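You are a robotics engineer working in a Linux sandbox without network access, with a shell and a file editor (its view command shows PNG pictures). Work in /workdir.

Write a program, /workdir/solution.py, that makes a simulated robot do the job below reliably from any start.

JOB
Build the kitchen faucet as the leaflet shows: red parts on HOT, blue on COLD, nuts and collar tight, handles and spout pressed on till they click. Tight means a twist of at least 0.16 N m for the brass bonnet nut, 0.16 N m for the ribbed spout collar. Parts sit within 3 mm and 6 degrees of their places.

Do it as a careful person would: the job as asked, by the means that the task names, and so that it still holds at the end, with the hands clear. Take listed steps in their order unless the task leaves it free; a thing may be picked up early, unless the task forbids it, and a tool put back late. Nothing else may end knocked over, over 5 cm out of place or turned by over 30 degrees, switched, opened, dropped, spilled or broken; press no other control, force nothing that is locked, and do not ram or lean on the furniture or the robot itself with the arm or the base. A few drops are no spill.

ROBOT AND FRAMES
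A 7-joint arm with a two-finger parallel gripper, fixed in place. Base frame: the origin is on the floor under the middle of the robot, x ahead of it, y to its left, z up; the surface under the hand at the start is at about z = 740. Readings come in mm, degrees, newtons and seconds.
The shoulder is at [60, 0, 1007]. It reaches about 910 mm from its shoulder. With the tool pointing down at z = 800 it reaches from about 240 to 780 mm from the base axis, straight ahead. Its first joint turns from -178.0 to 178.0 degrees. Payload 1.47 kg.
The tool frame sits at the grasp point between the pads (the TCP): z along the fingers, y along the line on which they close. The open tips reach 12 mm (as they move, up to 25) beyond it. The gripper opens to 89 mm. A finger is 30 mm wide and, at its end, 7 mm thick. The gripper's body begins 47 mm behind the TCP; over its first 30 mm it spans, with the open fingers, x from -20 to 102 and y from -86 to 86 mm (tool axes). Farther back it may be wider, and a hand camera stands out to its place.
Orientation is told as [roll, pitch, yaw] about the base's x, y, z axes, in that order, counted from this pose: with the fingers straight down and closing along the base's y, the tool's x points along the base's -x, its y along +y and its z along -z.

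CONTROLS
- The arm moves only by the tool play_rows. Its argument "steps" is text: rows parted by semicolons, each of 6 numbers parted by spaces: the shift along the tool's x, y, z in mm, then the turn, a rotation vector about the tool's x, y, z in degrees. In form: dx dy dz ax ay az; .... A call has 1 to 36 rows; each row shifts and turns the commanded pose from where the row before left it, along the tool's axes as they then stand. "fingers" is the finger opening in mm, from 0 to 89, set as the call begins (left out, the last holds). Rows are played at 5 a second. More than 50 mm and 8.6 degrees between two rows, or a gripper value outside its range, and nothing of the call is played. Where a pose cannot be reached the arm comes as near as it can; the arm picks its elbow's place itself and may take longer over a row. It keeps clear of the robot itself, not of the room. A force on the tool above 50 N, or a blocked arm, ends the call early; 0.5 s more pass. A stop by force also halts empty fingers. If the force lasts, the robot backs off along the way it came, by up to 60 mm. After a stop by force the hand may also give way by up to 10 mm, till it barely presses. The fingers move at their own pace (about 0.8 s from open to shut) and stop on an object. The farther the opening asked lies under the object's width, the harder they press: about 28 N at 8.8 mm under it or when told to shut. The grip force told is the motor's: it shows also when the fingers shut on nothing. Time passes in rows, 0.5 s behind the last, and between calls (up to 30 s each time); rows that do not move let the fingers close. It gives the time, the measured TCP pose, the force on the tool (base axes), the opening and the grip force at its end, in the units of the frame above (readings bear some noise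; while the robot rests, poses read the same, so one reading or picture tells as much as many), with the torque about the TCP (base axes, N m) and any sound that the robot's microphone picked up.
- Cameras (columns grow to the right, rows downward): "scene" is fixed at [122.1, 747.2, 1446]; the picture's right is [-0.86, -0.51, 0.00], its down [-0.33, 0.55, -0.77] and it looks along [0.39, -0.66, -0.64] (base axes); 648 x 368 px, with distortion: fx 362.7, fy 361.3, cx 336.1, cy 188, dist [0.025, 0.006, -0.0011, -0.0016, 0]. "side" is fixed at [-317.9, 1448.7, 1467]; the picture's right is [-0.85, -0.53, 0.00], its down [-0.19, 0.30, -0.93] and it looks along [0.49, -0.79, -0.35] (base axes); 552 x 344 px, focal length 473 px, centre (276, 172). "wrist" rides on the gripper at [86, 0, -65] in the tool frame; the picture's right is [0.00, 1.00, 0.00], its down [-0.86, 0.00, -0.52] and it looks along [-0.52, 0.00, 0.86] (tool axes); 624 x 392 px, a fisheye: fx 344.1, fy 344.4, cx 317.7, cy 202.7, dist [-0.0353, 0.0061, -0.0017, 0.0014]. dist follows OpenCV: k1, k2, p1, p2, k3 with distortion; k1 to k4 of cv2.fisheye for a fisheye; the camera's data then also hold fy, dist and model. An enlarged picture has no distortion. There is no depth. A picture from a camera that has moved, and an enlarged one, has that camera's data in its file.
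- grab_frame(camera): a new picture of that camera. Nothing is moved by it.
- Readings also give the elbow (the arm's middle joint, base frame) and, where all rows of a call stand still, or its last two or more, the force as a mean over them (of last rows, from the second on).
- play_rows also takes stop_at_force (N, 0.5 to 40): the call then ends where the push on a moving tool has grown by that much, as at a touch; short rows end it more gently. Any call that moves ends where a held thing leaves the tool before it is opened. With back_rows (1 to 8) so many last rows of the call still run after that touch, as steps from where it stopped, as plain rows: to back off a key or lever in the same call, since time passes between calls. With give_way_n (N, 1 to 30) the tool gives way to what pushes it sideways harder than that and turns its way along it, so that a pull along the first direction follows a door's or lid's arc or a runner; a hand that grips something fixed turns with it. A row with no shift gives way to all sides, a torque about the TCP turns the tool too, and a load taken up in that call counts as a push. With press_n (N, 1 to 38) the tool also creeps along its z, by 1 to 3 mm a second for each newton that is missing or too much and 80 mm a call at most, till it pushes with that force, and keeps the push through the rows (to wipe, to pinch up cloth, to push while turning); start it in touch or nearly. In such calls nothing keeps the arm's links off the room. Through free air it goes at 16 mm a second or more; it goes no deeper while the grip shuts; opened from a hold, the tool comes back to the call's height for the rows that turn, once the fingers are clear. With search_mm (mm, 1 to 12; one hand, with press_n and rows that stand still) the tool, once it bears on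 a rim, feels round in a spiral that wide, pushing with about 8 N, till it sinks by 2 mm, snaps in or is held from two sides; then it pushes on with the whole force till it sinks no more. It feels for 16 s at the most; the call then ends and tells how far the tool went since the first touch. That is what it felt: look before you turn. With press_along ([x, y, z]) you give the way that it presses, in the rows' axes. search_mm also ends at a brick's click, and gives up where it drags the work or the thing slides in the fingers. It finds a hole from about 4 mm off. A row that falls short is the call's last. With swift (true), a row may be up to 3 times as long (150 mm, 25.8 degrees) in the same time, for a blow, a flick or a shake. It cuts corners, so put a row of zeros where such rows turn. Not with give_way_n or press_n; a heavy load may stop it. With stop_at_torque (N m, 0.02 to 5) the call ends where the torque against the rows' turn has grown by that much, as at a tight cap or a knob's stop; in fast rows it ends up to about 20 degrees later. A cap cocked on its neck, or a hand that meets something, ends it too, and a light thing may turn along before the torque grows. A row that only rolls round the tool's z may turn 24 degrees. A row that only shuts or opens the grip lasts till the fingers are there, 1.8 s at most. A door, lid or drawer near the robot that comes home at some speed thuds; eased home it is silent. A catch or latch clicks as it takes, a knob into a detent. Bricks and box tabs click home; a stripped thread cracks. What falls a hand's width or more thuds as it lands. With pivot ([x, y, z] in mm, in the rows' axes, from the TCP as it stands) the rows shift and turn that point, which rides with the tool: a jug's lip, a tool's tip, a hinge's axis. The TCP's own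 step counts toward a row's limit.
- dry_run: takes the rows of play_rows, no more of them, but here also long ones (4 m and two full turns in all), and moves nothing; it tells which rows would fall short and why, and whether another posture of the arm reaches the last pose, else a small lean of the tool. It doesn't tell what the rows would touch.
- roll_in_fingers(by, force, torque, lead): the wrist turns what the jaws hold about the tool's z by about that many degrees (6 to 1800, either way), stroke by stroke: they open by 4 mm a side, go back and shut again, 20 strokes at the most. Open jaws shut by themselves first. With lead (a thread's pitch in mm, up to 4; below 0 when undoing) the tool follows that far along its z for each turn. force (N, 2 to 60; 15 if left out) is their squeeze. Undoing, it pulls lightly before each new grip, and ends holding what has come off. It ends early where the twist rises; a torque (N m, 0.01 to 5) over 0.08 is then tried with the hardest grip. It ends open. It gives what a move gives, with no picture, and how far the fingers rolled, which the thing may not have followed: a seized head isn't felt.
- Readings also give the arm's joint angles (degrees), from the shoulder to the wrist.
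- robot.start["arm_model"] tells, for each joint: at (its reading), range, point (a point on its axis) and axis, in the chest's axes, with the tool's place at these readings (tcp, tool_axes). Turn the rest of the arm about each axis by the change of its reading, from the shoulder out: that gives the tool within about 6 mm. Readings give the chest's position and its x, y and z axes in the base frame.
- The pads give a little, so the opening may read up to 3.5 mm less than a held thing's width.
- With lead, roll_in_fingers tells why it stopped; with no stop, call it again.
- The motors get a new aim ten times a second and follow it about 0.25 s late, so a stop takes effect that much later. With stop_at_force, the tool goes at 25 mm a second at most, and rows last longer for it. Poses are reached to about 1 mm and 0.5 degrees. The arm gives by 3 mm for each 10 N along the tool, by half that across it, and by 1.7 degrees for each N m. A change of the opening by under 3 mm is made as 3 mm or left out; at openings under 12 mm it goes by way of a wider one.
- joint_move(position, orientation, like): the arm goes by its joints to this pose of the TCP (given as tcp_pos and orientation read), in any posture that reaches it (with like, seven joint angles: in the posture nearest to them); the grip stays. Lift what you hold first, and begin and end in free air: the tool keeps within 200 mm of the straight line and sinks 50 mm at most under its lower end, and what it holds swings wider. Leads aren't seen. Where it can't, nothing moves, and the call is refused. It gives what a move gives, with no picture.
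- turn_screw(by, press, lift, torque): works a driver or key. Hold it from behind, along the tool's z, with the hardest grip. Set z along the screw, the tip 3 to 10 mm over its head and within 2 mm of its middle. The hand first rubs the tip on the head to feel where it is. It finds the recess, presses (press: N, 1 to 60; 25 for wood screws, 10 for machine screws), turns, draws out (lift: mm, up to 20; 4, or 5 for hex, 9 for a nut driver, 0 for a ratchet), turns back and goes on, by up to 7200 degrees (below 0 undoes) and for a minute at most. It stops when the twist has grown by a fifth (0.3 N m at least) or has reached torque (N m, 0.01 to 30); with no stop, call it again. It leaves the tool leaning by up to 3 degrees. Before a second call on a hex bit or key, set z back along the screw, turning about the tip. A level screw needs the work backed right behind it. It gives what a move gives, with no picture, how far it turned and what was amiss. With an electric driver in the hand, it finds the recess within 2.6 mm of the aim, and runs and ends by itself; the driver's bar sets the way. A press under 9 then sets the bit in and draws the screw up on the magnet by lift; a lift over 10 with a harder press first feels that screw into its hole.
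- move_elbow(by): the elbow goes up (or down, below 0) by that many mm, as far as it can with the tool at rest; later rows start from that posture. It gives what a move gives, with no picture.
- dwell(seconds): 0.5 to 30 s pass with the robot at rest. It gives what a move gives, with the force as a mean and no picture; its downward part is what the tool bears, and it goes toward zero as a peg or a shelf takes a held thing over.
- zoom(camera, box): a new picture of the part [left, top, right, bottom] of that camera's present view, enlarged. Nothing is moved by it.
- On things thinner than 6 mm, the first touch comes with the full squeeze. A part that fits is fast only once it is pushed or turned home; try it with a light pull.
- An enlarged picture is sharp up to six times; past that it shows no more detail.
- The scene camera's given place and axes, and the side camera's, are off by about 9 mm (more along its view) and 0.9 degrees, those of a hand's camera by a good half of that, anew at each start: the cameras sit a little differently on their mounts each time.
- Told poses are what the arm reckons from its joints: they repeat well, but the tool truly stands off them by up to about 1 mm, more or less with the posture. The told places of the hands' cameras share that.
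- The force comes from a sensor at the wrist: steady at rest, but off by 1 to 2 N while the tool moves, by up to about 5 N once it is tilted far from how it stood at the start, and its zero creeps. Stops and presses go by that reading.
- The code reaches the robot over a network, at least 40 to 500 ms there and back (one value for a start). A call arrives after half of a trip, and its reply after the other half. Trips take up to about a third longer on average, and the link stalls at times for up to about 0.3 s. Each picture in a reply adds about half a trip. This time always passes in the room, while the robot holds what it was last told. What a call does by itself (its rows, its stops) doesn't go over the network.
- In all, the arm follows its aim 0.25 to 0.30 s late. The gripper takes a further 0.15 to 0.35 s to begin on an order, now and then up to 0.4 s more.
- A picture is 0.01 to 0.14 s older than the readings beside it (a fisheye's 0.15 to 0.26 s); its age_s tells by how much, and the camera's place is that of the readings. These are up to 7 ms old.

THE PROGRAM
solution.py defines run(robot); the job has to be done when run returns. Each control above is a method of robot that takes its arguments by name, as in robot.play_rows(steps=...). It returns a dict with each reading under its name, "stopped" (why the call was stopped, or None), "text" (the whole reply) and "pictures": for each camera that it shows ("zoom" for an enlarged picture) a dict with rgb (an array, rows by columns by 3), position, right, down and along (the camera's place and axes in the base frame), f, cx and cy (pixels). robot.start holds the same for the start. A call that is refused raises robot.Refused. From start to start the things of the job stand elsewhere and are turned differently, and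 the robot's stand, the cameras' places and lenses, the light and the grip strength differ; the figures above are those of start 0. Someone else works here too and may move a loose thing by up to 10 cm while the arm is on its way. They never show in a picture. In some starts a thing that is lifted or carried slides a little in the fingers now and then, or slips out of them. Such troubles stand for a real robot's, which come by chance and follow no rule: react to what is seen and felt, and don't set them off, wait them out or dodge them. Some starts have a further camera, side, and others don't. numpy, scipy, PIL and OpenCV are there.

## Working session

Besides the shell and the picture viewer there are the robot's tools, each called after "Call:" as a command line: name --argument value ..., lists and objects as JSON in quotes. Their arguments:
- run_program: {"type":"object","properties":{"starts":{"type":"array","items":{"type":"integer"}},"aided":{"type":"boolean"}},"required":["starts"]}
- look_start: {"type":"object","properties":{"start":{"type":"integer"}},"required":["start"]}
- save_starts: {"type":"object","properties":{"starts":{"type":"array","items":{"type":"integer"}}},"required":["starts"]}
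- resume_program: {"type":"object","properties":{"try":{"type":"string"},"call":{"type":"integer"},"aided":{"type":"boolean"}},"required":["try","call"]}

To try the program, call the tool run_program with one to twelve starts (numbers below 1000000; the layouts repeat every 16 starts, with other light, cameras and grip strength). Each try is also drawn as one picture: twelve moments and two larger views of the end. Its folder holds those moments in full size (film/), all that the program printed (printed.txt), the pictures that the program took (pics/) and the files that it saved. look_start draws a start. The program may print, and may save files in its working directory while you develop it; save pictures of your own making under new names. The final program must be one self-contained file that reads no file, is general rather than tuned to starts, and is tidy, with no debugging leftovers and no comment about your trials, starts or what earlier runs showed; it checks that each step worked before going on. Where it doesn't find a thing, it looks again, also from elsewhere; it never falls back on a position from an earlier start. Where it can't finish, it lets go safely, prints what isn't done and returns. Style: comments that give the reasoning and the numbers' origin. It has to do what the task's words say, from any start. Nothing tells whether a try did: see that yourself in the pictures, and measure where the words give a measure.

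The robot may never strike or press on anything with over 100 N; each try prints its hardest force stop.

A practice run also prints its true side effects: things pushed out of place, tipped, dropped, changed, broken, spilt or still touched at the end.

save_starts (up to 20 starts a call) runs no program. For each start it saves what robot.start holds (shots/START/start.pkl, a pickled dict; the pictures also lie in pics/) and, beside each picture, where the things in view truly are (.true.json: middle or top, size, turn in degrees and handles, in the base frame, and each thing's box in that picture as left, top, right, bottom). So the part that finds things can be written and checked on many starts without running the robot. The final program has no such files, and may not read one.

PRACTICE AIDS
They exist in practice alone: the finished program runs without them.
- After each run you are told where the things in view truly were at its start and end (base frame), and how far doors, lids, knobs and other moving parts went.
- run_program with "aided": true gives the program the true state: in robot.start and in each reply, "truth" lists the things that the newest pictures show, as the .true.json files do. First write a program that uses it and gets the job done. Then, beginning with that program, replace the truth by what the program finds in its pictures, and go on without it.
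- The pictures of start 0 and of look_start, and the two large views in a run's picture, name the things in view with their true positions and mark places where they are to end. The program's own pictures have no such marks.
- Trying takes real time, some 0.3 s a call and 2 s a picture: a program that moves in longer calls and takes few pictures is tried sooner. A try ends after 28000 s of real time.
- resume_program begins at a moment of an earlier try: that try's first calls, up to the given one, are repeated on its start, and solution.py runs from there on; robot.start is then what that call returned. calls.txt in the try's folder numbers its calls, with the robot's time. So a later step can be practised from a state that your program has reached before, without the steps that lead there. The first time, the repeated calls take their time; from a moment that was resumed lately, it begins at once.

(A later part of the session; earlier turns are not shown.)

```bash
cd /workdir && cat dev/src/10_head.py dev/src/20_solids.py dev/src/30_shapes.py
```

```text
"""Builds the kitchen faucet as its leaflet shows.

Order: deck plate, cartridges, nuts and collar, bell covers, spout and handles.
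Every thing is found in the wrist camera's pictures by fitting its known edges.
Every move is checked against a model of the hand, the arm and the things found.
Units are mm, degrees, N and N m. A pose is a 4 x 4 matrix in the base frame.
"""
import collections
import contextlib
import functools
import itertools
import math
import re

import cv2
import numpy as np
from scipy.optimize import least_squares
from scipy.spatial.transform import Rotation

UP = np.array([0.0, 0.0, 1.0])
FINGERS_DOWN = np.diag([1.0, -1.0, -1.0])   # tool axes with the camera on the +x side
TOLD_ZERO = np.diag([-1.0, 1.0, -1.0])      # tool axes at the told orientation [0, 0, 0]
NOMINAL_BENCH = 740.0                       # from the task; measured once the deck is found


class Trouble(Exception):
    """A step did not work out; the caller may try it again."""


class Unreachable(Trouble):
    """No safe pose or way was found, or the arm fell short of it."""


class Missing(Trouble):
    """A thing was looked for everywhere, in vain."""


# ---------------------------------------------------------------- geometry

def turn(axis, degrees):
    return Rotation.from_euler(axis, degrees, degrees=True).as_matrix()


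def pose(place=(0, 0, 0), axes=None):
    result = np.eye(4)
    result[:3, 3] = place
    if axes is not None:
        result[:3, :3] = axes
    return result


def upright(x, y, z, yaw=0.0):
    return pose((x, y, z), turn('z', yaw))


def nudge(step):
    """The pose of a shift and a rotation vector."""
    return pose(step[:3], Rotation.from_rotvec(step[3:], degrees=True).as_matrix())


def shifted(frame, by):
    return pose(frame[:3, 3] + by, frame[:3, :3])


def inverse(frame):
    return pose(-frame[:3, :3].T @ frame[:3, 3], frame[:3, :3].T)


def carry(frame, points):
    return np.asarray(points, float) @ frame[:3, :3].T + frame[:3, 3]


def length(vectors):
    return np.linalg.norm(vectors, axis=-1)


def unit(vectors):
    return vectors / (length(vectors)[..., None] + 1e-12)


def wrap(degrees, period=360.0):
    return (degrees + period / 2) % period - period / 2


def bearing(vector):
    return math.degrees(math.atan2(vector[1], vector[0]))


def yaw_of(frame):
    return bearing(frame[:3, 0])


def lean_of(frame):
    return math.degrees(math.acos(np.clip(frame[2, 2], -1, 1)))


def apart(a, b):
    """Distance and angle between two poses."""
    angle = Rotation.from_matrix(a[:3, :3].T @ b[:3, :3]).magnitude()
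    return length(a[:3, 3] - b[:3, 3]), math.degrees(angle)


def tool_axes(heading, pitch=0.0):
    """The camera's side faces `heading`; pitch swings the fingers toward that side."""
    return turn('z', heading) @ FINGERS_DOWN @ turn('y', pitch)


def spread(reach, step):
    """Values from -reach to reach, through 0."""
    count = int(round(reach / step))
    return np.arange(-count, count + 1) * float(step)


# ---------------------------------------------------------------- solids

def block(middle, half, corner=0.0, axes=None):
    """A box whose upright edges are rounded: box, cylinder or slot-shaped plate."""
    return pose(middle, axes), np.array(half, float), corner


def drum(radius, bottom, top, x=0.0, y=0.0):
    return block((x, y, (bottom + top) / 2), (radius, radius, (top - bottom) / 2), radius)


def rod(start, end, radius):
    start, end = np.array(start, float), np.array(end, float)
    axes = Rotation.align_vectors([unit(end - start)], [UP])[0].as_matrix()
    return block((start + end) / 2, (radius, radius, length(end - start) / 2), radius, axes)


def placed(frame, blocks):
    return [(frame @ own, half, corner) for own, half, corner in blocks]


def skin(blocks, spacing=9.0):
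    """Points that cover the sides of some blocks."""
    points = []
    for frame, half, corner in blocks:
        flat = half[:2] - corner
        rim = [np.sign(d) * flat + corner * d for d in
               (turn('z', angle + 11.25)[:2, 0] for angle in np.arange(16) * 22.5)]
        rim = np.vstack([np.linspace(a, b, int(length(b - a) / spacing) + 1, endpoint=False)
                         for a, b in zip(rim, rim[1:] + rim[:1])])
        if half[:2].max() < spacing + 4:
            rim = rim[::2]
        for z in np.linspace(-half[2], half[2], int(half[2] / spacing) + 2):
            points.append(carry(frame, np.c_[rim, np.full(len(rim), z)]))
    return np.vstack(points)


class Solids:
    """Signed distances to a set of blocks."""

    def __init__(self, blocks):
        frames = np.array([inverse(b[0]) for b in blocks], np.float32)
        self.axes, self.offset = frames[:, :3, :3], frames[:, :3, 3:]
        self.corner = np.array([b[2] for b in blocks], np.float32)[:, None]
        self.half = np.array([b[1] for b in blocks], np.float32)[:, :, None]

    def each(self, points, chosen=slice(None)):
        local = np.abs(self.axes[chosen] @ points.T.astype(np.float32) + self.offset[chosen])
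        x, y, z = (local - self.half[chosen]).transpose(1, 0, 2)
        corner = self.corner[chosen]
        x, y = x + corner, y + corner
        side = np.hypot(np.maximum(x, 0), np.maximum(y, 0)) + np.minimum(np.maximum(x, y), 0) - corner
        return np.hypot(np.maximum(side, 0), np.maximum(z, 0)) + np.minimum(np.maximum(side, z), 0)

    def distance(self, points):
        # Blocks that cannot be the nearest for any point, or only from afar, are left out.
        middle = points.mean(0)
        from_middle = self.each(middle[None])[:, 0]
        chosen = from_middle <= max(from_middle.min(), length(points - middle).max() + 100)
        return self.each(points, chosen).min(0)

    def hide(self, points, eye):
        """Which points cannot be seen from the eye, by marching along their rays."""
        way, far = unit(eye - points), length(eye - points)
        gone, hidden = np.full(len(points), 1.0), np.zeros(len(points), bool)
        for _ in range(30):
            live = np.flatnonzero(~hidden & (gone < far))
            if not len(live):
                break
            gap = self.distance(points[live] + gone[live, None] * way[live])
            hidden[live] = gap < -0.4
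            gone[live] += np.maximum(gap, 1.5 + 0.05 * gone[live])
        return hidden


# ---------------------------------------------------------------- the hand

CAMERA_PLACE = np.array([86.0, 0.0, -65.0])       # in the tool frame, from the task
CAMERA_PITCH = 31.2                               # its view leans so far toward the fingers
WRIST_LENGTH = 247.0                              # from the TCP back to the wrist, by the arm's model
WRIST_BEND = 18.0                                 # a straighter or far twisted wrist may flip over, and then reaches less
MAST = drum(28, NOMINAL_BENCH, 1600, -100, 170)   # on the robot's own stand, as measured in pictures
STRETCHED = 33.0                                  # elbow angle 10 degrees short of the longest reach


def tip_reach(gap):
    """How far the tips pass the TCP. They swing on 55 mm links: 12 mm open, 25 mm shut."""
    return math.sqrt(55 ** 2 - (gap / 2 - 8.5) ** 2) - 30


def knuckle(gap):
    """y and z of the linkage's outer bend, measured in pictures at three openings."""
    return np.interp(gap, (0, 30, 62, 89), (48, 61, 73, 82)), np.interp(gap, (0, 30, 62, 89), (-37, -45, -56, -69))


def finger_blocks(gap):
    """What the fingers hide from the camera, in the tool frame, with a little to spare."""
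    tip, (bend_y, bend_z) = tip_reach(gap), knuckle(gap)
    blocks = []
    for side in (1, -1):
        blocks += [block((0, side * (gap / 2 + 4.5), tip - 20), (15.5, 4, 20.5)),
                   block((0, side * (gap / 2 + 11), tip - 31), (13, 5, 23)),
                   rod((0, side * (gap / 2 + 13), tip - 45), (0, side * bend_y, bend_z), 12)]
    return blocks


def hand_balls(gap):
    """The hand as balls (x, y, z, radius) in the tool frame, measured in pictures of it.

    The pads are exact. The other balls are about 3 mm too large, as room for error.
    """
    tip, (bend_y, bend_z) = tip_reach(gap), knuckle(gap)
    balls = []
    for side in (1, -1):
        for x, back in itertools.product((-15, -7.5, 0, 7.5, 15), (0, 10, 20, 30, 40)):
            if back == 0 or abs(x) == 15:
                balls += [(x, side * (gap / 2 + y), tip - back, 0) for y in (0, 7)]
        for x, back in itertools.product((-5, 5), (13, 22, 31)):
            balls.append((x, side * (gap / 2 + 9), tip - back, 5))
        balls += [(x, side * (gap / 2 + 11), tip - 45, 8) for x in (-8, 8)]
        joints = [(gap / 2 + 11, tip - 45), (bend_y, bend_z), (45, -84)]
        for a, b in zip(joints, joints[1:]):
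            balls += [(0, side * y, z, 9) for y, z in np.linspace(a, b, 5)[1:]]
        balls.append((0, side * 45, -164, 14))                          # cable plug
    for z in (-58, -76, -95, -115, -135):                               # tapering body
        half = np.interp(z, (-150, -47), (37.5, 21)) - 9
        balls += [(x, y, z, 12) for x in (-half, half) for y in np.linspace(-41, 41, 6)]
        balls += [(0, y, z, 12) for y in (-41, 41)]
    balls += [(-44, y, z, 16) for y in (-8, 8) for z in (-92, -110)]    # box on the far side
    balls += [(x, 0, z, 11) for x, z in np.linspace((42, -118), (74, -94), 4)]
    balls += [(89, 0, -76, 26)]                                         # camera
    balls += [(0, 0, z, 43) for z in (-150, -175, -200, -225, -250)]    # flange and last link
    return np.array(balls, float)


def lowest_point(tool, gap):
    balls = hand_balls(gap)
    return (carry(tool, balls[:, :3])[:, 2] - balls[:, 3]).min()


class Kinematics:
    """The arm's posture for a tool pose, with the elbow straight above the reach."""

    def __init__(self, start):
        model = start['arm_model']
        chest = pose(start['chest position'], np.array(start['chest axes']).T)
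        self.points = carry(chest, model['point'])
        self.axes = unit(np.array(model['axis']) @ chest[:3, :3].T)
        self.tool = chest @ pose(model['tcp'], np.array(model['tool_axes']).T)
        self.at = np.radians(model['at'])
        self.limits = np.array(model['range'])
        self.shoulder = self.points[1]

    def forward(self, angles):
        count = len(angles)
        rotation, shift = np.tile(np.eye(3), (count, 1, 1)), np.zeros((count, 3))
        points, axes = [], []
        for joint in range(7):
            points.append(rotation @ self.points[joint] + shift)
            axes.append(rotation @ self.axes[joint])
            change = (angles[:, joint] - self.at[joint])[:, None] * self.axes[joint]
            rotation = rotation @ Rotation.from_rotvec(change).as_matrix()
            shift = points[-1] - rotation @ self.points[joint]
        return (rotation @ self.tool[:3, :3], rotation @ self.tool[:3, 3] + shift,
                np.stack(points, 1), np.stack(axes, 1))

    def solve(self, poses):
        """Joint angles, whether they reach each pose, and the places of the joints."""
        poses = np.asarray(poses)
        out = poses[:, :3, 3] - WRIST_LENGTH * poses[:, :3, 2] - self.shoulder
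        azimuth = np.arctan2(out[:, 1], out[:, 0])
        facing = np.arctan2(poses[:, 0, 1], -poses[:, 1, 1])
        angles = np.tile(np.radians([0.0, 15, 0, 100, 0, 55, 0]), (len(poses), 1))
        angles[:, 0] = azimuth
        angles[:, 6] = wrap(azimuth - facing, 2 * np.pi)
        lever = 200.0                                                     # weighs radians against mm
        for _ in range(22):
            rotation, place, points, axes = self.forward(angles)
            twist = Rotation.from_matrix(poses[:, :3, :3] @ rotation.transpose(0, 2, 1)).as_rotvec()
            error = np.c_[poses[:, :3, 3] - place, lever * twist]
            if np.abs(error).max() < 0.2:
                break
            slope = np.concatenate([np.cross(axes, place[:, None] - points), lever * axes], 2)
            slope[:, 2] = 0
            step = np.linalg.solve(slope @ slope.transpose(0, 2, 1) + 60 * np.eye(7), slope @ error[..., None])[..., 0]
            angles += step / np.maximum(1, np.abs(step).max(1, keepdims=True) / 0.4)
            angles[:, 3] = np.maximum(angles[:, 3], math.radians(STRETCHED))
        angles = np.degrees(angles)
        within = (angles > self.limits[:, 0] + 8) & (angles < self.limits[:, 1] - 8)
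        within[:, 5] &= (angles[:, 5] > WRIST_BEND) & (np.abs(angles[:, 4]) < 112)
        # With the wrist near the base axis, small steps would swing the whole arm round.
        return angles, (length(error) < 1) & within.all(1) & (length(out[:, :2]) > 160), points


# ---------------------------------------------------------------- the things
# All sizes were measured in enlarged pictures. A thing's origin is the middle of its foot.
# A curve is (points, tangents, radii): a sharp edge has radius 0; a round bar is given
# by its axis, because its outline depends on where it is seen from.

def ring(radius, z, x=0.0, y=0.0, start=0.0, span=360.0, share=1.0):
    """share: thins the points out, so that the ring counts for less in a fit."""
    count = int(share * span / 360 * (20 + 1.2 * radius))
    angle = np.radians(start + (np.arange(count) + 0.5) * span / count)
    cos, sin, zero = np.cos(angle), np.sin(angle), np.zeros(count)
    return np.c_[x + radius * cos, y + radius * sin, zero + z], np.c_[-sin, cos, zero], zero


def line(start, end, count, radius=0.0):
    start, end = np.array(start, float), np.array(end, float)
    points = start + ((np.arange(count) + 0.5) / count)[:, None] * (end - start)
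    return points, np.tile(unit(end - start), (count, 1)), np.full(count, float(radius))


def outline(corners, spacing):
    corners = np.array(corners, float)
    return [line(a, b, max(2, int(length(b - a) / spacing))) for a, b in zip(corners, np.roll(corners, -1, 0))]


def oblong(x, y, z, half_x, half_y, spacing):
    return outline([(x + i * half_x, y + j * half_y, z) for i, j in ((1, 1), (-1, 1), (-1, -1), (1, -1))], spacing)


class Shape:
    def __init__(self, curves, blocks, period=0.0, paint=None, underside=()):
        """period: the turn about z after which it looks the same; 0 for a round thing.

        paint: patches of points on its red or blue part.
        underside: more curves, which count only when it has toppled; the first is the rim of its wide bore.
        """
        self.paint = paint
        self.mouth = Shape(underside[:1], blocks) if underside else None
        self.points, self.tangents, self.radii = self.top_curves = [np.concatenate(c) for c in zip(*curves)]
        self.all_curves = [np.concatenate(c) for c in zip(*curves, *underside)]
        self.blocks, self.period = blocks, period
        self.solids = Solids(blocks)
        self.skin = skin(blocks, 9.0 if np.ptp(self.points, axis=0).max() < 300 else 40.0)
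        self.middle = (self.skin.min(0) + self.skin.max(0)) / 2
        self.height = self.skin[:, 2].max()

    def edges(self, eye, toppled):
        """Points and tangents of the edges that face an eye in the thing's own frame."""
        points, tangents, radii = self.all_curves if toppled else self.top_curves
        bar = radii > 0
        aside = unit(np.cross(tangents, points - eye)) * radii[:, None]
        points = np.vstack([points + aside, (points - aside)[bar]])
        tangents = np.vstack([tangents, tangents[bar]])
        seen = ~self.solids.hide(points, eye) & (length(np.cross(tangents, unit(points - eye))) > 0.25)
        return points[seen], tangents[seen]


DECK_HEIGHT = 80.0       # its top over the bench
VALVE_SPACING = 101.6    # middle pipe to valve pipes
VALVE_TOP, MIDDLE_TOP = 33.4, 35.5
LABEL_X = -48.0
HANDLE_HUB = 23 * UP     # where its arms meet
SPOUT_BEND, SPOUT_STEM = 55.0, 151.5    # radius of the gooseneck, and the height where it begins

# The deck is screwed to the bench. In its frame, as measured in pictures: the bench's front
# edge and its near end, and the next workplace (a flat cover, small parts, then tall things).
BENCH_FRONT, BENCH_END = -229.0, -369.0
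NEXT_WORKPLACE = [block((-95, 420, -71), (100, 33, 9)), block((110, 520, -57), (340, 80, 23)),
                  block((110, 880, 60), (340, 300, 140))]


def deck_shape():
    """Origin on the top, at the middle pipe. The labels lie toward -x."""
    curves = [ring(13.67, MIDDLE_TOP), ring(9.6, MIDDLE_TOP)]
    blocks = [block((0, 0, -10), (64, 158, 10)), drum(13.6, 0, MIDDLE_TOP), block((0, 0, -76), (12, 182, 4))]
    for y in (VALVE_SPACING, -VALVE_SPACING):
        curves += [ring(13.67, VALVE_TOP, y=y), ring(11.7, VALVE_TOP, y=y)] + oblong(LABEL_X, y, 0, 10, 22, 3)
        blocks += [drum(13.6, 0, VALVE_TOP, y=y), block((0, np.sign(y) * 147, -50), (61, 11, 30))]
    return Shape(curves, blocks, 360)


def holder_shape():
    """Origin under the spout's hole; the strip with the two empty holes runs toward -x."""
    curves = oblong(0, 0, 33.5, 30, 25, 4) + [ring(10.5, 15.5, x=-95), ring(10.5, 15.5, x=-155), ring(3.6, 15.5, x=-49.7)]
    curves += [line((-35, y, 15.5), (-185, y, 15.5), 25) for y in (-25, 25)] + [line((-185, -25, 15.5), (-185, 25, 15.5), 10)]
    return Shape(curves, [block((0, 0, 17), (30, 25, 17)), block((-107, 0, 8), (78, 25, 8))], 360)


def leaflet_shape():
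    """An A3 board that leans back toward +x on a flat foot. Origin: middle of its front edge."""
    back, top = 142.0, 265.0
    lean = turn('y', math.degrees(math.atan2(back, top)))
    face = block(np.array([back / 2, 0, top / 2]) + 5 * lean[:, 0], (5, 210, 150), axes=lean)
    foot = block((97, 0, 0), (97, 210, 4))
    return Shape(outline([(0, -210, 4), (0, 210, 4), (back, 210, top), (back, -210, top)], 8), [face, foot], 360)


def plate_shape():
    curves = [ring(14.5, 12, x=x) for x in (-VALVE_SPACING, 0, VALVE_SPACING)]
    curves += [line((-100, y, 11), (100, y, 11), 20) for y in (-27.3, 27.3)]
    curves += [ring(27.3, 11, 100, 0, -90, 180), ring(27.3, 11, -100, 0, 90, 180)]
    return Shape(curves, [block((0, 0, 5.5), (128, 28, 5.5), 28)], 180)


def cartridge_shape():
    rings = ((10.15, 4), (10.1, 6.5), (10.2, 19), (10, 26.1), (8, 26.1), (7.1, 42), (4, 42), (4, 60.8), (3, 61.9))
    bars = ((2, 26, 10.1), (27, 41, 8), (44, 60, 4))
    curves = [ring(*sizes) for sizes in rings] + [line(low * UP, high * UP, 8, radius) for low, high, radius in bars]
    return Shape(curves, [drum(10.1, 0, 26), drum(8, 26, 42), drum(4, 42, 61.5)],
                 paint=(ring(8.1, 35)[0], ring(6, 42.1)[0]))


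def nut_shape():
    corners = np.array([turn('z', 60 * k) @ (19.65, 0, 0) for k in range(6)])
    slabs = [block((0, 0, 7.5), (9.8, 17, 7.5), axes=turn('z', 60 * k)) for k in range(3)]
    return Shape([ring(8.7, 15)] + outline(corners + 15 * UP, 2.4), slabs, 60,
                 underside=[ring(13.7, 0)] + outline(corners, 2.4) + [line(c, c + 15 * UP, 6) for c in corners])


def collar_shape():
    return Shape([ring(19, 30), ring(10.5, 30)], [drum(19, 0, 30)],
                 underside=[ring(15, 0), ring(19, 0), line(2 * UP, 28 * UP, 10, 19)])


def bell_shape():
    return Shape([ring(8.7, 36), ring(16, 36), ring(22.5, 31)], [drum(25.2, 0, 24), drum(22.5, 24, 31), drum(16, 31, 36)],
                 underside=[ring(21.5, 0), ring(25.3, 0), line(UP, 23 * UP, 8, 25.5)])


def handle_shape():
    curves = [ring(9, 32.6), ring(12.1, 0), line((0, 0, 2), (0, 0, 16), 6, 12.1)]
    blocks = [drum(12, 0, 27), drum(9, 27, 32.6)]
    for k in range(4):
        way, hub = turn('z', 90 * k)[:, 0], HANDLE_HUB
        onto_arm = pose(hub, turn('z', 90 * k) @ turn('y', 90))
        curves.append(line(hub + 13 * way, hub + 21 * way, 5, 4.4))
        for points, tangents, radii in (ring(5.9, 25, share=0.5), ring(4.4, 29, share=0.5)):        # the knob
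            curves.append((carry(onto_arm, points), tangents @ onto_arm[:3, :3].T, radii))
        blocks += [rod(hub + 11 * way, hub + 29 * way, 4.4), rod(hub + 24 * way, hub + 26 * way, 5.8)]
    return Shape(curves, blocks, 90, (ring(5, 32.7)[0], ring(12.2, 9)[0]))


def spout_shape():
    """Origin at the tip of the spigot; the gooseneck bends toward +x."""
    bend = [np.array([SPOUT_BEND * (1 - math.cos(a)), 0, SPOUT_STEM + SPOUT_BEND * math.sin(a)])
            for a in np.radians(np.arange(0, 181, 15))]
    mouth = 2 * SPOUT_BEND
    curves = [ring(8.4, 0), ring(14, 37.3), ring(9.5, 47.7),        # spigot, flange, root of the stem
              line((0, 0, 55), bend[0], 14, 9.1), line((mouth, 0, 130), bend[-1], 5, 10)]
    curves += [line(a, b, 4, 9.1) for a, b in zip(bend, bend[1:])]
    blocks = [drum(8.4, 0, 37), drum(14, 36, 37.5), drum(9, 37, SPOUT_STEM), drum(9, 139, SPOUT_STEM, x=mouth),
              drum(12, 125, 139, x=mouth)] + [rod(a, b, 9) for a, b in zip(bend[::2], bend[2::2])]
    return Shape(curves, blocks, 360)


SHAPES = {'deck': deck_shape(), 'holder': holder_shape(), 'leaflet': leaflet_shape(), 'plate': plate_shape(),
          'cartridge': cartridge_shape(), 'nut': nut_shape(), 'collar': collar_shape(), 'bell': bell_shape(),
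          'handle': handle_shape(), 'spout': spout_shape()}

# How the small parts lie when they have fallen over, against an upright frame under their middle.
# On its side, the handle lies on the rim of its foot and two knobs or one.
FALLEN = {'cartridge': [pose((-31, 0, 10.1), turn('y', 90))],
          'handle': [pose((-17, 0, 10.4), turn('y', 60.3) @ turn('z', 45)), pose((-14, 0, 8.8), turn('y', 47)),
                     pose(32.6 * UP, turn('y', 180))],
          'nut': [pose((-7.5, 0, 17), turn('y', 90) @ turn('z', 30)), pose(15 * UP, turn('y', 180))],
          'collar': [pose((-15, 0, 19), turn('y', 90)), pose(30 * UP, turn('y', 180))],
          'bell': [pose((-18, 0, 25.2), turn('y', 90)), pose(36 * UP, turn('y', 180))]}
STANDING, LYING, UPSIDE_DOWN = range(3)


def rest_of(frame):
    return int(np.digitize(lean_of(frame), (30, 150)))


class Thing:
    def __init__(self, kind, frame=None, colour=None):
        self.kind, self.frame, self.colour = kind, frame, colour
        self.shape = SHAPES[kind]
        self.last_seen = None       # a point, while the thing is being looked for
        self.post = None            # y of the pipe that it belongs on
        self.mounted = False        # it is on that pipe, though perhaps not home yet

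    def __str__(self):
        return f'{self.colour} {self.kind}' if self.colour else self.kind

    @property
    def middle(self):
        return carry(self.frame, self.shape.middle)

    @property
    def fallen(self):
        return rest_of(self.frame) != STANDING

    @property
    def blocks(self):
        return [] if self.frame is None else placed(self.frame, self.shape.blocks)
```

```bash
cd /workdir && cat dev/src/40_vision.py dev/src/45_finding.py
```

```text
# ---------------------------------------------------------------- pictures

class View:
    """A wrist picture with its camera, and the tool's pose and opening at that time."""

    def __init__(self, picture, tool, gap, mount, lens_shift=0.0):
        self.rgb = np.ascontiguousarray(picture['rgb'], np.uint8)
        self.size = np.array(self.rgb.shape[1::-1])
        left, _, right = np.linalg.svd(np.c_[picture['right'], picture['down'], picture['along']])
        # The camera's told place has an error of its own, so it is reckoned from the tool's.
        self.told = pose(carry(tool, CAMERA_PLACE), left @ right)
        self.focal = np.array([picture['f'], picture.get('fy', picture['f'])])
        self.fisheye = picture['dist'] if picture.get('model') == 'fisheye' else None
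        self.centre = np.array([picture['cx'], picture['cy']]) + (0 if self.fisheye is None else lens_shift)
        self.tool, self.gap, self.fingers = tool, gap, placed(tool, finger_blocks(gap))
        self.smooth = cv2.GaussianBlur(self.rgb.astype(np.float32), (0, 0), 0.8)
        self.fields = {}
        self.set_mount(mount)

    def set_mount(self, mount):
        """mount: how the camera truly stands off its told pose (shift, rotation vector)."""
        self.camera = self.told @ nudge(mount)
        self.eye = self.camera[:3, 3]

    def project(self, points):
        local = (points - self.eye) @ self.camera[:3, :3]
        if self.fisheye is None:
            return local[..., :2] / np.maximum(local[..., 2:], 1) * self.focal + self.centre
        off = np.hypot(local[..., 0], local[..., 1]) + 1e-9
        angle = np.arctan2(off, local[..., 2])
        bent = angle * np.polyval(np.r_[self.fisheye[::-1], 1], angle ** 2)
        return local[..., :2] * (bent / off)[..., None] * self.focal + self.centre

    def inside(self, pixels):
        return ((pixels > 3) & (pixels < self.size - 4)).all(-1)

    def scale_at(self, point):
        """Pixels per mm."""
        return self.focal[0] / length(point - self.eye)

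    def sample(self, image, pixels):
        pixels = pixels.astype(np.float32)
        return cv2.remap(image, pixels[..., 0], pixels[..., 1], cv2.INTER_LINEAR, borderMode=cv2.BORDER_REPLICATE)

    def sees(self, points, blocks=()):
        seen = self.inside(self.project(points))
        if seen.any():
            seen[seen] = ~Solids(self.fingers + list(blocks)).hide(points[seen], self.eye)
        return seen

    def edges(self, shape, frame, blocks=()):
        """The shape's edges that this picture shows, in the shape's own frame."""
        points, tangents = shape.edges(carry(inverse(frame), self.eye), rest_of(frame) != STANDING)
        seen = self.sees(carry(frame, points), blocks)
        return points[seen], tangents[seen]

    def normals(self, points, tangents):
        pixels = self.project(points)
        along = unit(self.project(points + 0.5 * tangents) - pixels)
        return pixels, np.stack([-along[..., 1], along[..., 0]], -1)

    def field(self, shrink):
        if shrink not in self.fields:
            self.fields[shrink] = edge_field(cv2.resize(self.rgb, None, fx=1 / shrink, fy=1 / shrink,
                                                        interpolation=cv2.INTER_AREA))
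        return self.fields[shrink]

    def nearest_edges(self, points, tangents, reach):
        """For each model point the best edge within `reach` pixels: place, normal and weight."""
        pixels, normals = self.normals(points, tangents)
        steps = spread(reach + 1, 0.5)
        profile = self.sample(self.smooth, pixels[:, None] + steps[:, None] * normals[:, None])
        slope = length(profile[:, 2:] - profile[:, :-2])
        before, here, after, steps = slope[:, :-2], slope[:, 1:-1], slope[:, 2:], steps[2:-2]
        merit = ((here >= before) & (here > after)) * np.sqrt(here) * np.exp(-(steps / reach) ** 2)
        best = np.arange(len(points)), merit.argmax(1)
        before, here, after = before[best], here[best], after[best]
        offset = steps[best[1]] + np.clip(0.25 * (before - after) / np.minimum(before - 2 * here + after, -1e-6), -0.3, 0.3)
        return pixels + offset[:, None] * normals, normals, (merit[best] > 0) * here / (here + 10)


def edge_field(image):
    """Edge direction at each pixel as (cos 2a, sin 2a), fading to 0 where there is no edge.

    Chrome is lighter or darker than the bench as the light falls, so the sign of an
    edge is ignored. A step of about 3 grey levels a pixel counts half.
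    """
    image = cv2.GaussianBlur(image.astype(np.float32), (0, 0), 0.7)
    dx, dy = cv2.Sobel(image, -1, 1, 0, scale=1 / 8), cv2.Sobel(image, -1, 0, 1, scale=1 / 8)
    xx, yy, xy = (dx * dx).sum(2), (dy * dy).sum(2), (dx * dy).sum(2)
    # Dividing by the energy round about keeps the flanks of a strong edge from counting as edge.
    total = np.maximum(xx + yy, cv2.GaussianBlur(xx + yy, (0, 0), 1.5)) + 3 * 3.0 ** 2
    return np.dstack([(xx - yy) / total, 2 * xy / total])


def doubled(normals):
    return np.stack([normals[..., 0] ** 2 - normals[..., 1] ** 2, 2 * normals[..., 0] * normals[..., 1]], -1)


def agreement(shape, views, frame, shifts, blocks=(), grain=1.0):
    """How well the pictures show the shape at `frame` moved by each shift: 1 at best, 0 by chance.

    grain (mm) is the error that may be left. A shape that is mostly hidden scores low.
    """
    total, count = np.zeros(len(shifts)), 0
    for view in views:
        points, tangents = view.edges(shape, frame, blocks)
        if not len(points):
            continue
        points = carry(frame, points)
        wanted = doubled(view.normals(points, tangents @ frame[:3, :3].T)[1])
        shrink = max(1, round(grain * view.scale_at(points.mean(0)) / 1.2))
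        pixels = view.project(points + shifts[:, None])
        found = view.sample(view.field(shrink), (pixels + 0.5) / shrink - 0.5)
        total += ((found * wanted).sum(2) * view.inside(pixels)).sum(1)
        count += len(points)
    return total / max(count, 0.5 * len(shape.points))


def search(shape, views, frames, shifts, blocks=(), grain=1.0):
    """The best of all frames and shifts, with its score."""
    scores = np.array([agreement(shape, views, frame, shifts, blocks, grain) for frame in frames])
    which, shift = np.unravel_index(scores.argmax(), scores.shape)
    return shifted(frames[which], shifts[shift]), scores.max()


def lattice(xs=(0,), ys=(0,), zs=(0,)):
    return np.array(list(itertools.product(xs, ys, zs)), float)


def turned(frame, angles):
    return [frame @ upright(0, 0, 0, angle) for angle in angles]


def fit(shape, views, frame, leeway, blocks=(), reaches=(2.0, 1.0, 0.6), pivot=None, mount=None):
    """Moves the shape onto the nearest edges. Returns its pose and the camera's mount.

    leeway: how far it may well move along and about the axes of `pivot` (its own frame if
    left out); 0 holds it. reaches: how far an edge is looked for in each round, in mm.
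    If a mount is given, it is fitted too.
    """
    pivot = frame if pivot is None else pivot
    start = inverse(pivot) @ frame
    first = np.r_[np.zeros(6), np.zeros(6) if mount is None else mount]
    leeway = np.r_[leeway, np.zeros(6) if mount is None else MOUNT_LEEWAY]
    free = leeway > 0

    def unpack(values):
        state = first.copy()
        state[free] = values
        if mount is not None:
            for view in views:
                view.set_mount(state[6:])
        return pivot @ nudge(state[:6]) @ start, state[6:]

    def misses(values, matches):
        now = unpack(values)[0]
        return np.concatenate([values / leeway[free]] + [
            2 * weight * ((view.project(carry(now, points)) - pixels) * normals).sum(1)
            for view, points, pixels, normals, weight in matches])

    values = first[free]
    for reach in reaches:
        now, matches = unpack(values)[0], []
        for view in views:
            points, tangents = view.edges(shape, now, blocks)
            if len(points):
                pixels = max(1.5, reach * view.scale_at(carry(now, points.mean(0))))
                matches.append((view, points) + view.nearest_edges(carry(now, points), tangents @ now[:3, :3].T, pixels))
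        values = least_squares(misses, values, args=(matches,), loss='cauchy', f_scale=1.5, max_nfev=25).x
    return unpack(values)


MOUNT_LEEWAY = (5, 5, 8, 0.6, 0.6, 0.6)     # what the task tells of the hand camera's error


def tints(rgb):
    """How red and how blue each pixel is: about 1 on the painted parts, 0 or less on wood, brass and grey."""
    red, green, blue = np.moveaxis(np.log(rgb.astype(np.float32) + 6), -1, 0)
    return {'red': np.minimum(red - 2 * green + blue, 1.5 * (red - green)),
            'blue': np.minimum(blue - red, 2.5 * (blue - green))}


class Plan:
    """A level grid over the bench, onto which pictures are redrawn as if from straight above."""

    def __init__(self, frame, xs, ys):
        self.step = xs[1] - xs[0]
        self.frame = frame
        self.points = carry(frame, np.stack(np.meshgrid(xs, ys, [0.0]), -1)[:, :, 0]).astype(np.float32)

    def draw(self, view, height):
        return view.sample(view.rgb, view.project(self.points + height * UP))

    def seen(self, view, height, blocks=()):
        coarse = self.points[::6, ::6] + height * UP
        seen = view.sees(coarse.reshape(-1, 3), blocks).reshape(coarse.shape[:2]).astype(np.float32)
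        return cv2.resize(seen, self.points.shape[1::-1])


def peaks(score, spacing, floor, most):
    """Rows and columns of the highest local maxima, `spacing` cells apart or more."""
    size = 2 * int(spacing) + 1
    rows, columns = np.nonzero((score == cv2.dilate(score, np.ones((size, size), np.uint8))) & (score > floor))
    order = np.argsort(-score[rows, columns])[:most]
    return list(zip(rows[order], columns[order]))


def spot_deck(view):
    """The deck's rough pose from its red and blue labels, and the side (+1, -1 in y) that is HOT."""
    below = upright(view.eye[0], view.eye[1], NOMINAL_BENCH + DECK_HEIGHT)
    plan = Plan(below, spread(520, 2), spread(520, 2))
    tint, seen = tints(plan.draw(view, 0)), plan.seen(view, 0)
    spots = {}
    for colour, image in tint.items():
        image = np.clip(image, 0, 0.6) * seen
        patch = cv2.GaussianBlur(image, (0, 0), 4) - cv2.GaussianBlur(image, (0, 0), 14)
        spots[colour] = [plan.points[spot].astype(float) for spot in peaks(patch, 10, 0.08, 12)]
    found = [(0.0, None, 0)]
    for red, blue in itertools.product(spots['red'], spots['blue']):
        if abs(length(red - blue) - 2 * VALVE_SPACING) < 20:
            for side in (1, -1):
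                frame = upright(*(red + blue) / 2, bearing(side * (red - blue)) - 90) @ pose((-LABEL_X, 0, 0))
                frame, score = search(SHAPES['deck'], [view], turned(frame, spread(3, 1.5)),
                                      lattice(spread(8, 1.5), spread(8, 1.5), spread(16, 4)), grain=2)
                found.append((score, frame, side))
    return max(found, key=lambda item: item[0])



class Chart(Plan):
    """Several pictures laid over each other on one level grid.

    Redrawn for the height of an edge, all pictures show that edge at the same place,
    while things of other heights blur out. So matching there tells the kinds apart.
    """

    def __init__(self, frame, half_x, half_y, views, blocks):
        super().__init__(frame, spread(half_x, 1.5), spread(half_y, 1.5))
        self.views, self.blocks, self.layers = views, blocks, {}

    def layer(self, height):
        """The mean edge field, redness, blueness and contrast at that height."""
        if height not in self.layers:
            total, weights = 0.0, 0.15
            for view in self.views:
                steep = unit(view.eye - self.points[::6, ::6])[..., 2] ** 3
                weight = (self.seen(view, height, self.blocks) * cv2.resize(steep, self.points.shape[1::-1]))[..., None]
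                image = self.draw(view, height)
                colours = [np.clip(tint, 0, 0.6) for tint in tints(image).values()]
                levels = np.log(image.astype(np.float32) + 6)
                contrast = np.minimum(length(cv2.GaussianBlur(levels, (0, 0), 1) - cv2.GaussianBlur(levels, (0, 0), 3)), 0.2)
                total, weights = total + weight * np.dstack([edge_field(image), *colours, contrast]), weights + weight
            self.layers[height] = (total / weights).astype(np.float32)
        return self.layers[height]

    def by_edges(self, shape, most, yaws=None):
        """Rough frames where the shape's sharp, level edges show."""
        level = (shape.radii == 0) & (np.abs(shape.tangents[:, 2]) < 0.01) & (shape.points[:, 2] < 100)
        reach = length(shape.points[level, :2]).max()
        skip = 2 if reach > 50 else 1       # long edges are found on a coarser grid, for speed
        step, half = self.step * skip, int(reach / self.step / skip) + 2
        if yaws is None:
            yaws = np.arange(0, shape.period or 1, min(20, math.degrees(1.5 * step / reach)))
        scores = [0.0] * len(yaws)
        for height in np.unique(shape.points[level, 2]):
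            chosen = level & (shape.points[:, 2] == height)
            field = cv2.GaussianBlur(self.layer(height)[..., :2], (0, 0), 0.5 * skip)[::skip, ::skip]
            for index, yaw in enumerate(yaws):
                column, row = np.round((shape.points[chosen] @ turn('z', yaw).T)[:, :2] / step + half).astype(int).T
                kernel = np.zeros((2 * half + 1, 2 * half + 1, 2), np.float32)
                np.add.at(kernel, (row, column), doubled(shape.tangents[chosen] @ turn('z', yaw + 90).T) / level.sum())
                scores[index] += sum(cv2.filter2D(field[..., c], -1, kernel[..., c], borderType=cv2.BORDER_CONSTANT) for c in (0, 1))
        best = np.argmax(scores, 0)
        return [pose(self.points[::skip, ::skip][spot], self.frame[:3, :3] @ turn('z', yaws[best[spot]]))
                for spot in peaks(np.max(scores, 0), 20 / step, 0.06, most)]

    def by_colour(self, colour, height, most):
        """Rough frames under patches of that colour, about 20 mm wide."""
        tint = self.layer(height)[..., 2 if colour == 'red' else 3]
        patch = cv2.GaussianBlur(tint, (0, 0), 3.5) - cv2.GaussianBlur(tint, (0, 0), 10)
        return [pose(self.points[spot], self.frame[:3, :3]) for spot in peaks(patch, 10, 0.03, most)]

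    def by_contrast(self):
        """Rough frames under whatever stands out from the wood: a part reads about 0.12, a seam 0.03."""
        contrast = cv2.GaussianBlur(self.layer(12)[..., 4], (0, 0), 8)
        return [pose(self.points[spot], self.frame[:3, :3]) for spot in peaks(contrast, 12, 0.06, 60)]


def paint_share(thing, frame, views, blocks):
    """How much of its best painted patch shows the thing's colour.

    The paint is glossy: a patch may mirror the bench, or a lamp. Such glare is left out.
    """
    shares = [0.0]
    for patch in thing.shape.paint:
        points, pixels = carry(frame, patch), np.zeros((0, 3))
        for view in views:
            seen = view.sees(points, list(blocks) + placed(frame, thing.shape.blocks))
            if seen.any():
                pixels = np.vstack([pixels, view.sample(view.smooth, view.project(points[seen])[None])[0]])
        if len(pixels) > 3:
            coloured, glare = tints(pixels)[thing.colour] > 0.2, pixels.min(1) > 200
            shares.append(coloured.sum() / (coloured | ~glare).sum() if glare.mean() < 0.8 else 1.0)
    return max(shares)


# Least agreement for a match: midway between right and wrong matches on this kit.
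# Thin chrome bars show their edges badly, but the painted parts must show their colour too.
LEAST_AGREEMENT = {'plate': 0.42, 'nut': 0.46, 'collar': 0.5, 'bell': 0.44, 'handle': 0.2, 'cartridge': 0.2,
                   'holder': 0.25, 'leaflet': 0.25, 'spout': 0.25}
# The same for toppled parts. Chrome on its side mirrors the bench, and among so many poses a wrong one gets far by chance.
LEAST_TOPPLED = {'nut': 0.35, 'collar': 0.35, 'bell': 0.35, 'handle': 0.22, 'cartridge': 0.24}


def merit(thing, frame, views, blocks):
    """Above 1 if the pictures show the thing at that pose."""
    if thing.colour and paint_share(thing, frame, views, blocks) < 0.3:
        return 0.0
    least = (LEAST_AGREEMENT if rest_of(frame) == STANDING or thing.kind not in FALLEN else LEAST_TOPPLED)[thing.kind]
    return agreement(thing.shape, views, frame, lattice(), blocks)[0] / least


def match(thing, frame, views, blocks, reach=4.0):
    """Settles a thing that stands on the bench onto the pictures, from a rough frame."""
    shape = thing.shape
    yaws = (0,) if not shape.period else spread(shape.period // 20 * 10, 10) if shape.period <= 90 else spread(1, 1)
    grain = 1.0 if reach <= 20 else reach / 6
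    frame, _ = search(shape, views, turned(frame, yaws), lattice(spread(reach, grain), spread(reach, grain)), blocks, grain)
    leeway = (5, 5, 0, 0, 0, 10 if shape.period else 0)
    return fit(shape, views, frame, leeway, blocks, (1.5 * grain, 1.0, 0.7))[0]


def match_fallen(thing, place, views, blocks, reach, yaws):
    """Settles a thing that has fallen over onto the pictures, from a rough place on the bench.

    Returns a pose for each of its rests, and on its side for each quarter of the yaws.
    """
    shape, found = thing.shape, []
    for rest in FALLEN[thing.kind]:
        tried = yaws if rest_of(rest) == LYING else range(0, int(shape.period) or 1, 6)
        leeway = (5, 5, 0, 0, 0, 10 if len(tried) > 1 else 0)
        for first in range(0, len(tried), 15):
            frames = [frame @ rest for frame in turned(place, tried[first:first + 15])]
            frame, _ = search(shape, views, frames, lattice(spread(reach, 1), spread(reach, 1)), blocks)
            found.append(fit(shape, views, frame, leeway, blocks, (2, 1, 0.6), pose(carry(frame, shape.middle)))[0])
    return found


def match_held(thing, frame, view, blocks):
    """Settles a thing in the fingers onto a picture, from where it was last.

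    Between flat pads it can only slide along them and swivel about the line on which they close.
    A handle, which is held by its round knobs, can also roll.
    """
    shape, pads = thing.shape, view.tool @ pose((0, 0, tip_reach(view.gap) - 10))
    slides = lattice(spread(6, 1), (0,), np.arange(-6, 20, 1.0)) @ pads[:3, :3].T

    def swung(axis, angles):
        frames = [pads @ pose(axes=turn(axis, angle)) @ inverse(pads) @ frame for angle in angles]
        return search(shape, [view], frames, slides, blocks)[0]

    # A pose far from the last one has to fit clearly better.
    starts = [(frame, 1.15, 0), (swung('y', spread(75 if thing.kind == 'spout' else 30, 3)), 1.0, 0)]
    if thing.kind == 'handle':
        starts.append((swung('x', spread(21, 3)), 0.9, 5))
    found = []
    for start, bonus, roll in starts:
        if shape.period in (60, 90):        # gripped askew, it may have turned toward its flats or knobs
            start = search(shape, [view], turned(start, spread(12, 2)), lattice(), blocks)[0]
        settled = fit(shape, [view], start, (2, 0.3 + roll / 3, 2, roll, 2, roll), blocks, (1.5, 0.8, 0.5), pads)[0]
        found.append((bonus * agreement(shape, [view], settled, lattice(), blocks, 0.4)[0], settled))
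    trace_found(view, found)
    return max(found, key=lambda item: item[0])[1]


def match_spout(frame, views, blocks):
    """Settles the spout, which stands in a hole and may have swivelled, onto the pictures.

    The hand sees it along the plane of its bend, so its lean in that plane is kept.
    """
    shape = SHAPES['spout']
    frame, _ = search(shape, views, turned(frame, spread(18, 1.5)), lattice(spread(2, 1), spread(2, 1)), blocks)
    return fit(shape, views, frame, (0.7, 0.7, 0, 0.7, 0, 3), blocks, (1.5, 1.0, 0.6))[0]
```

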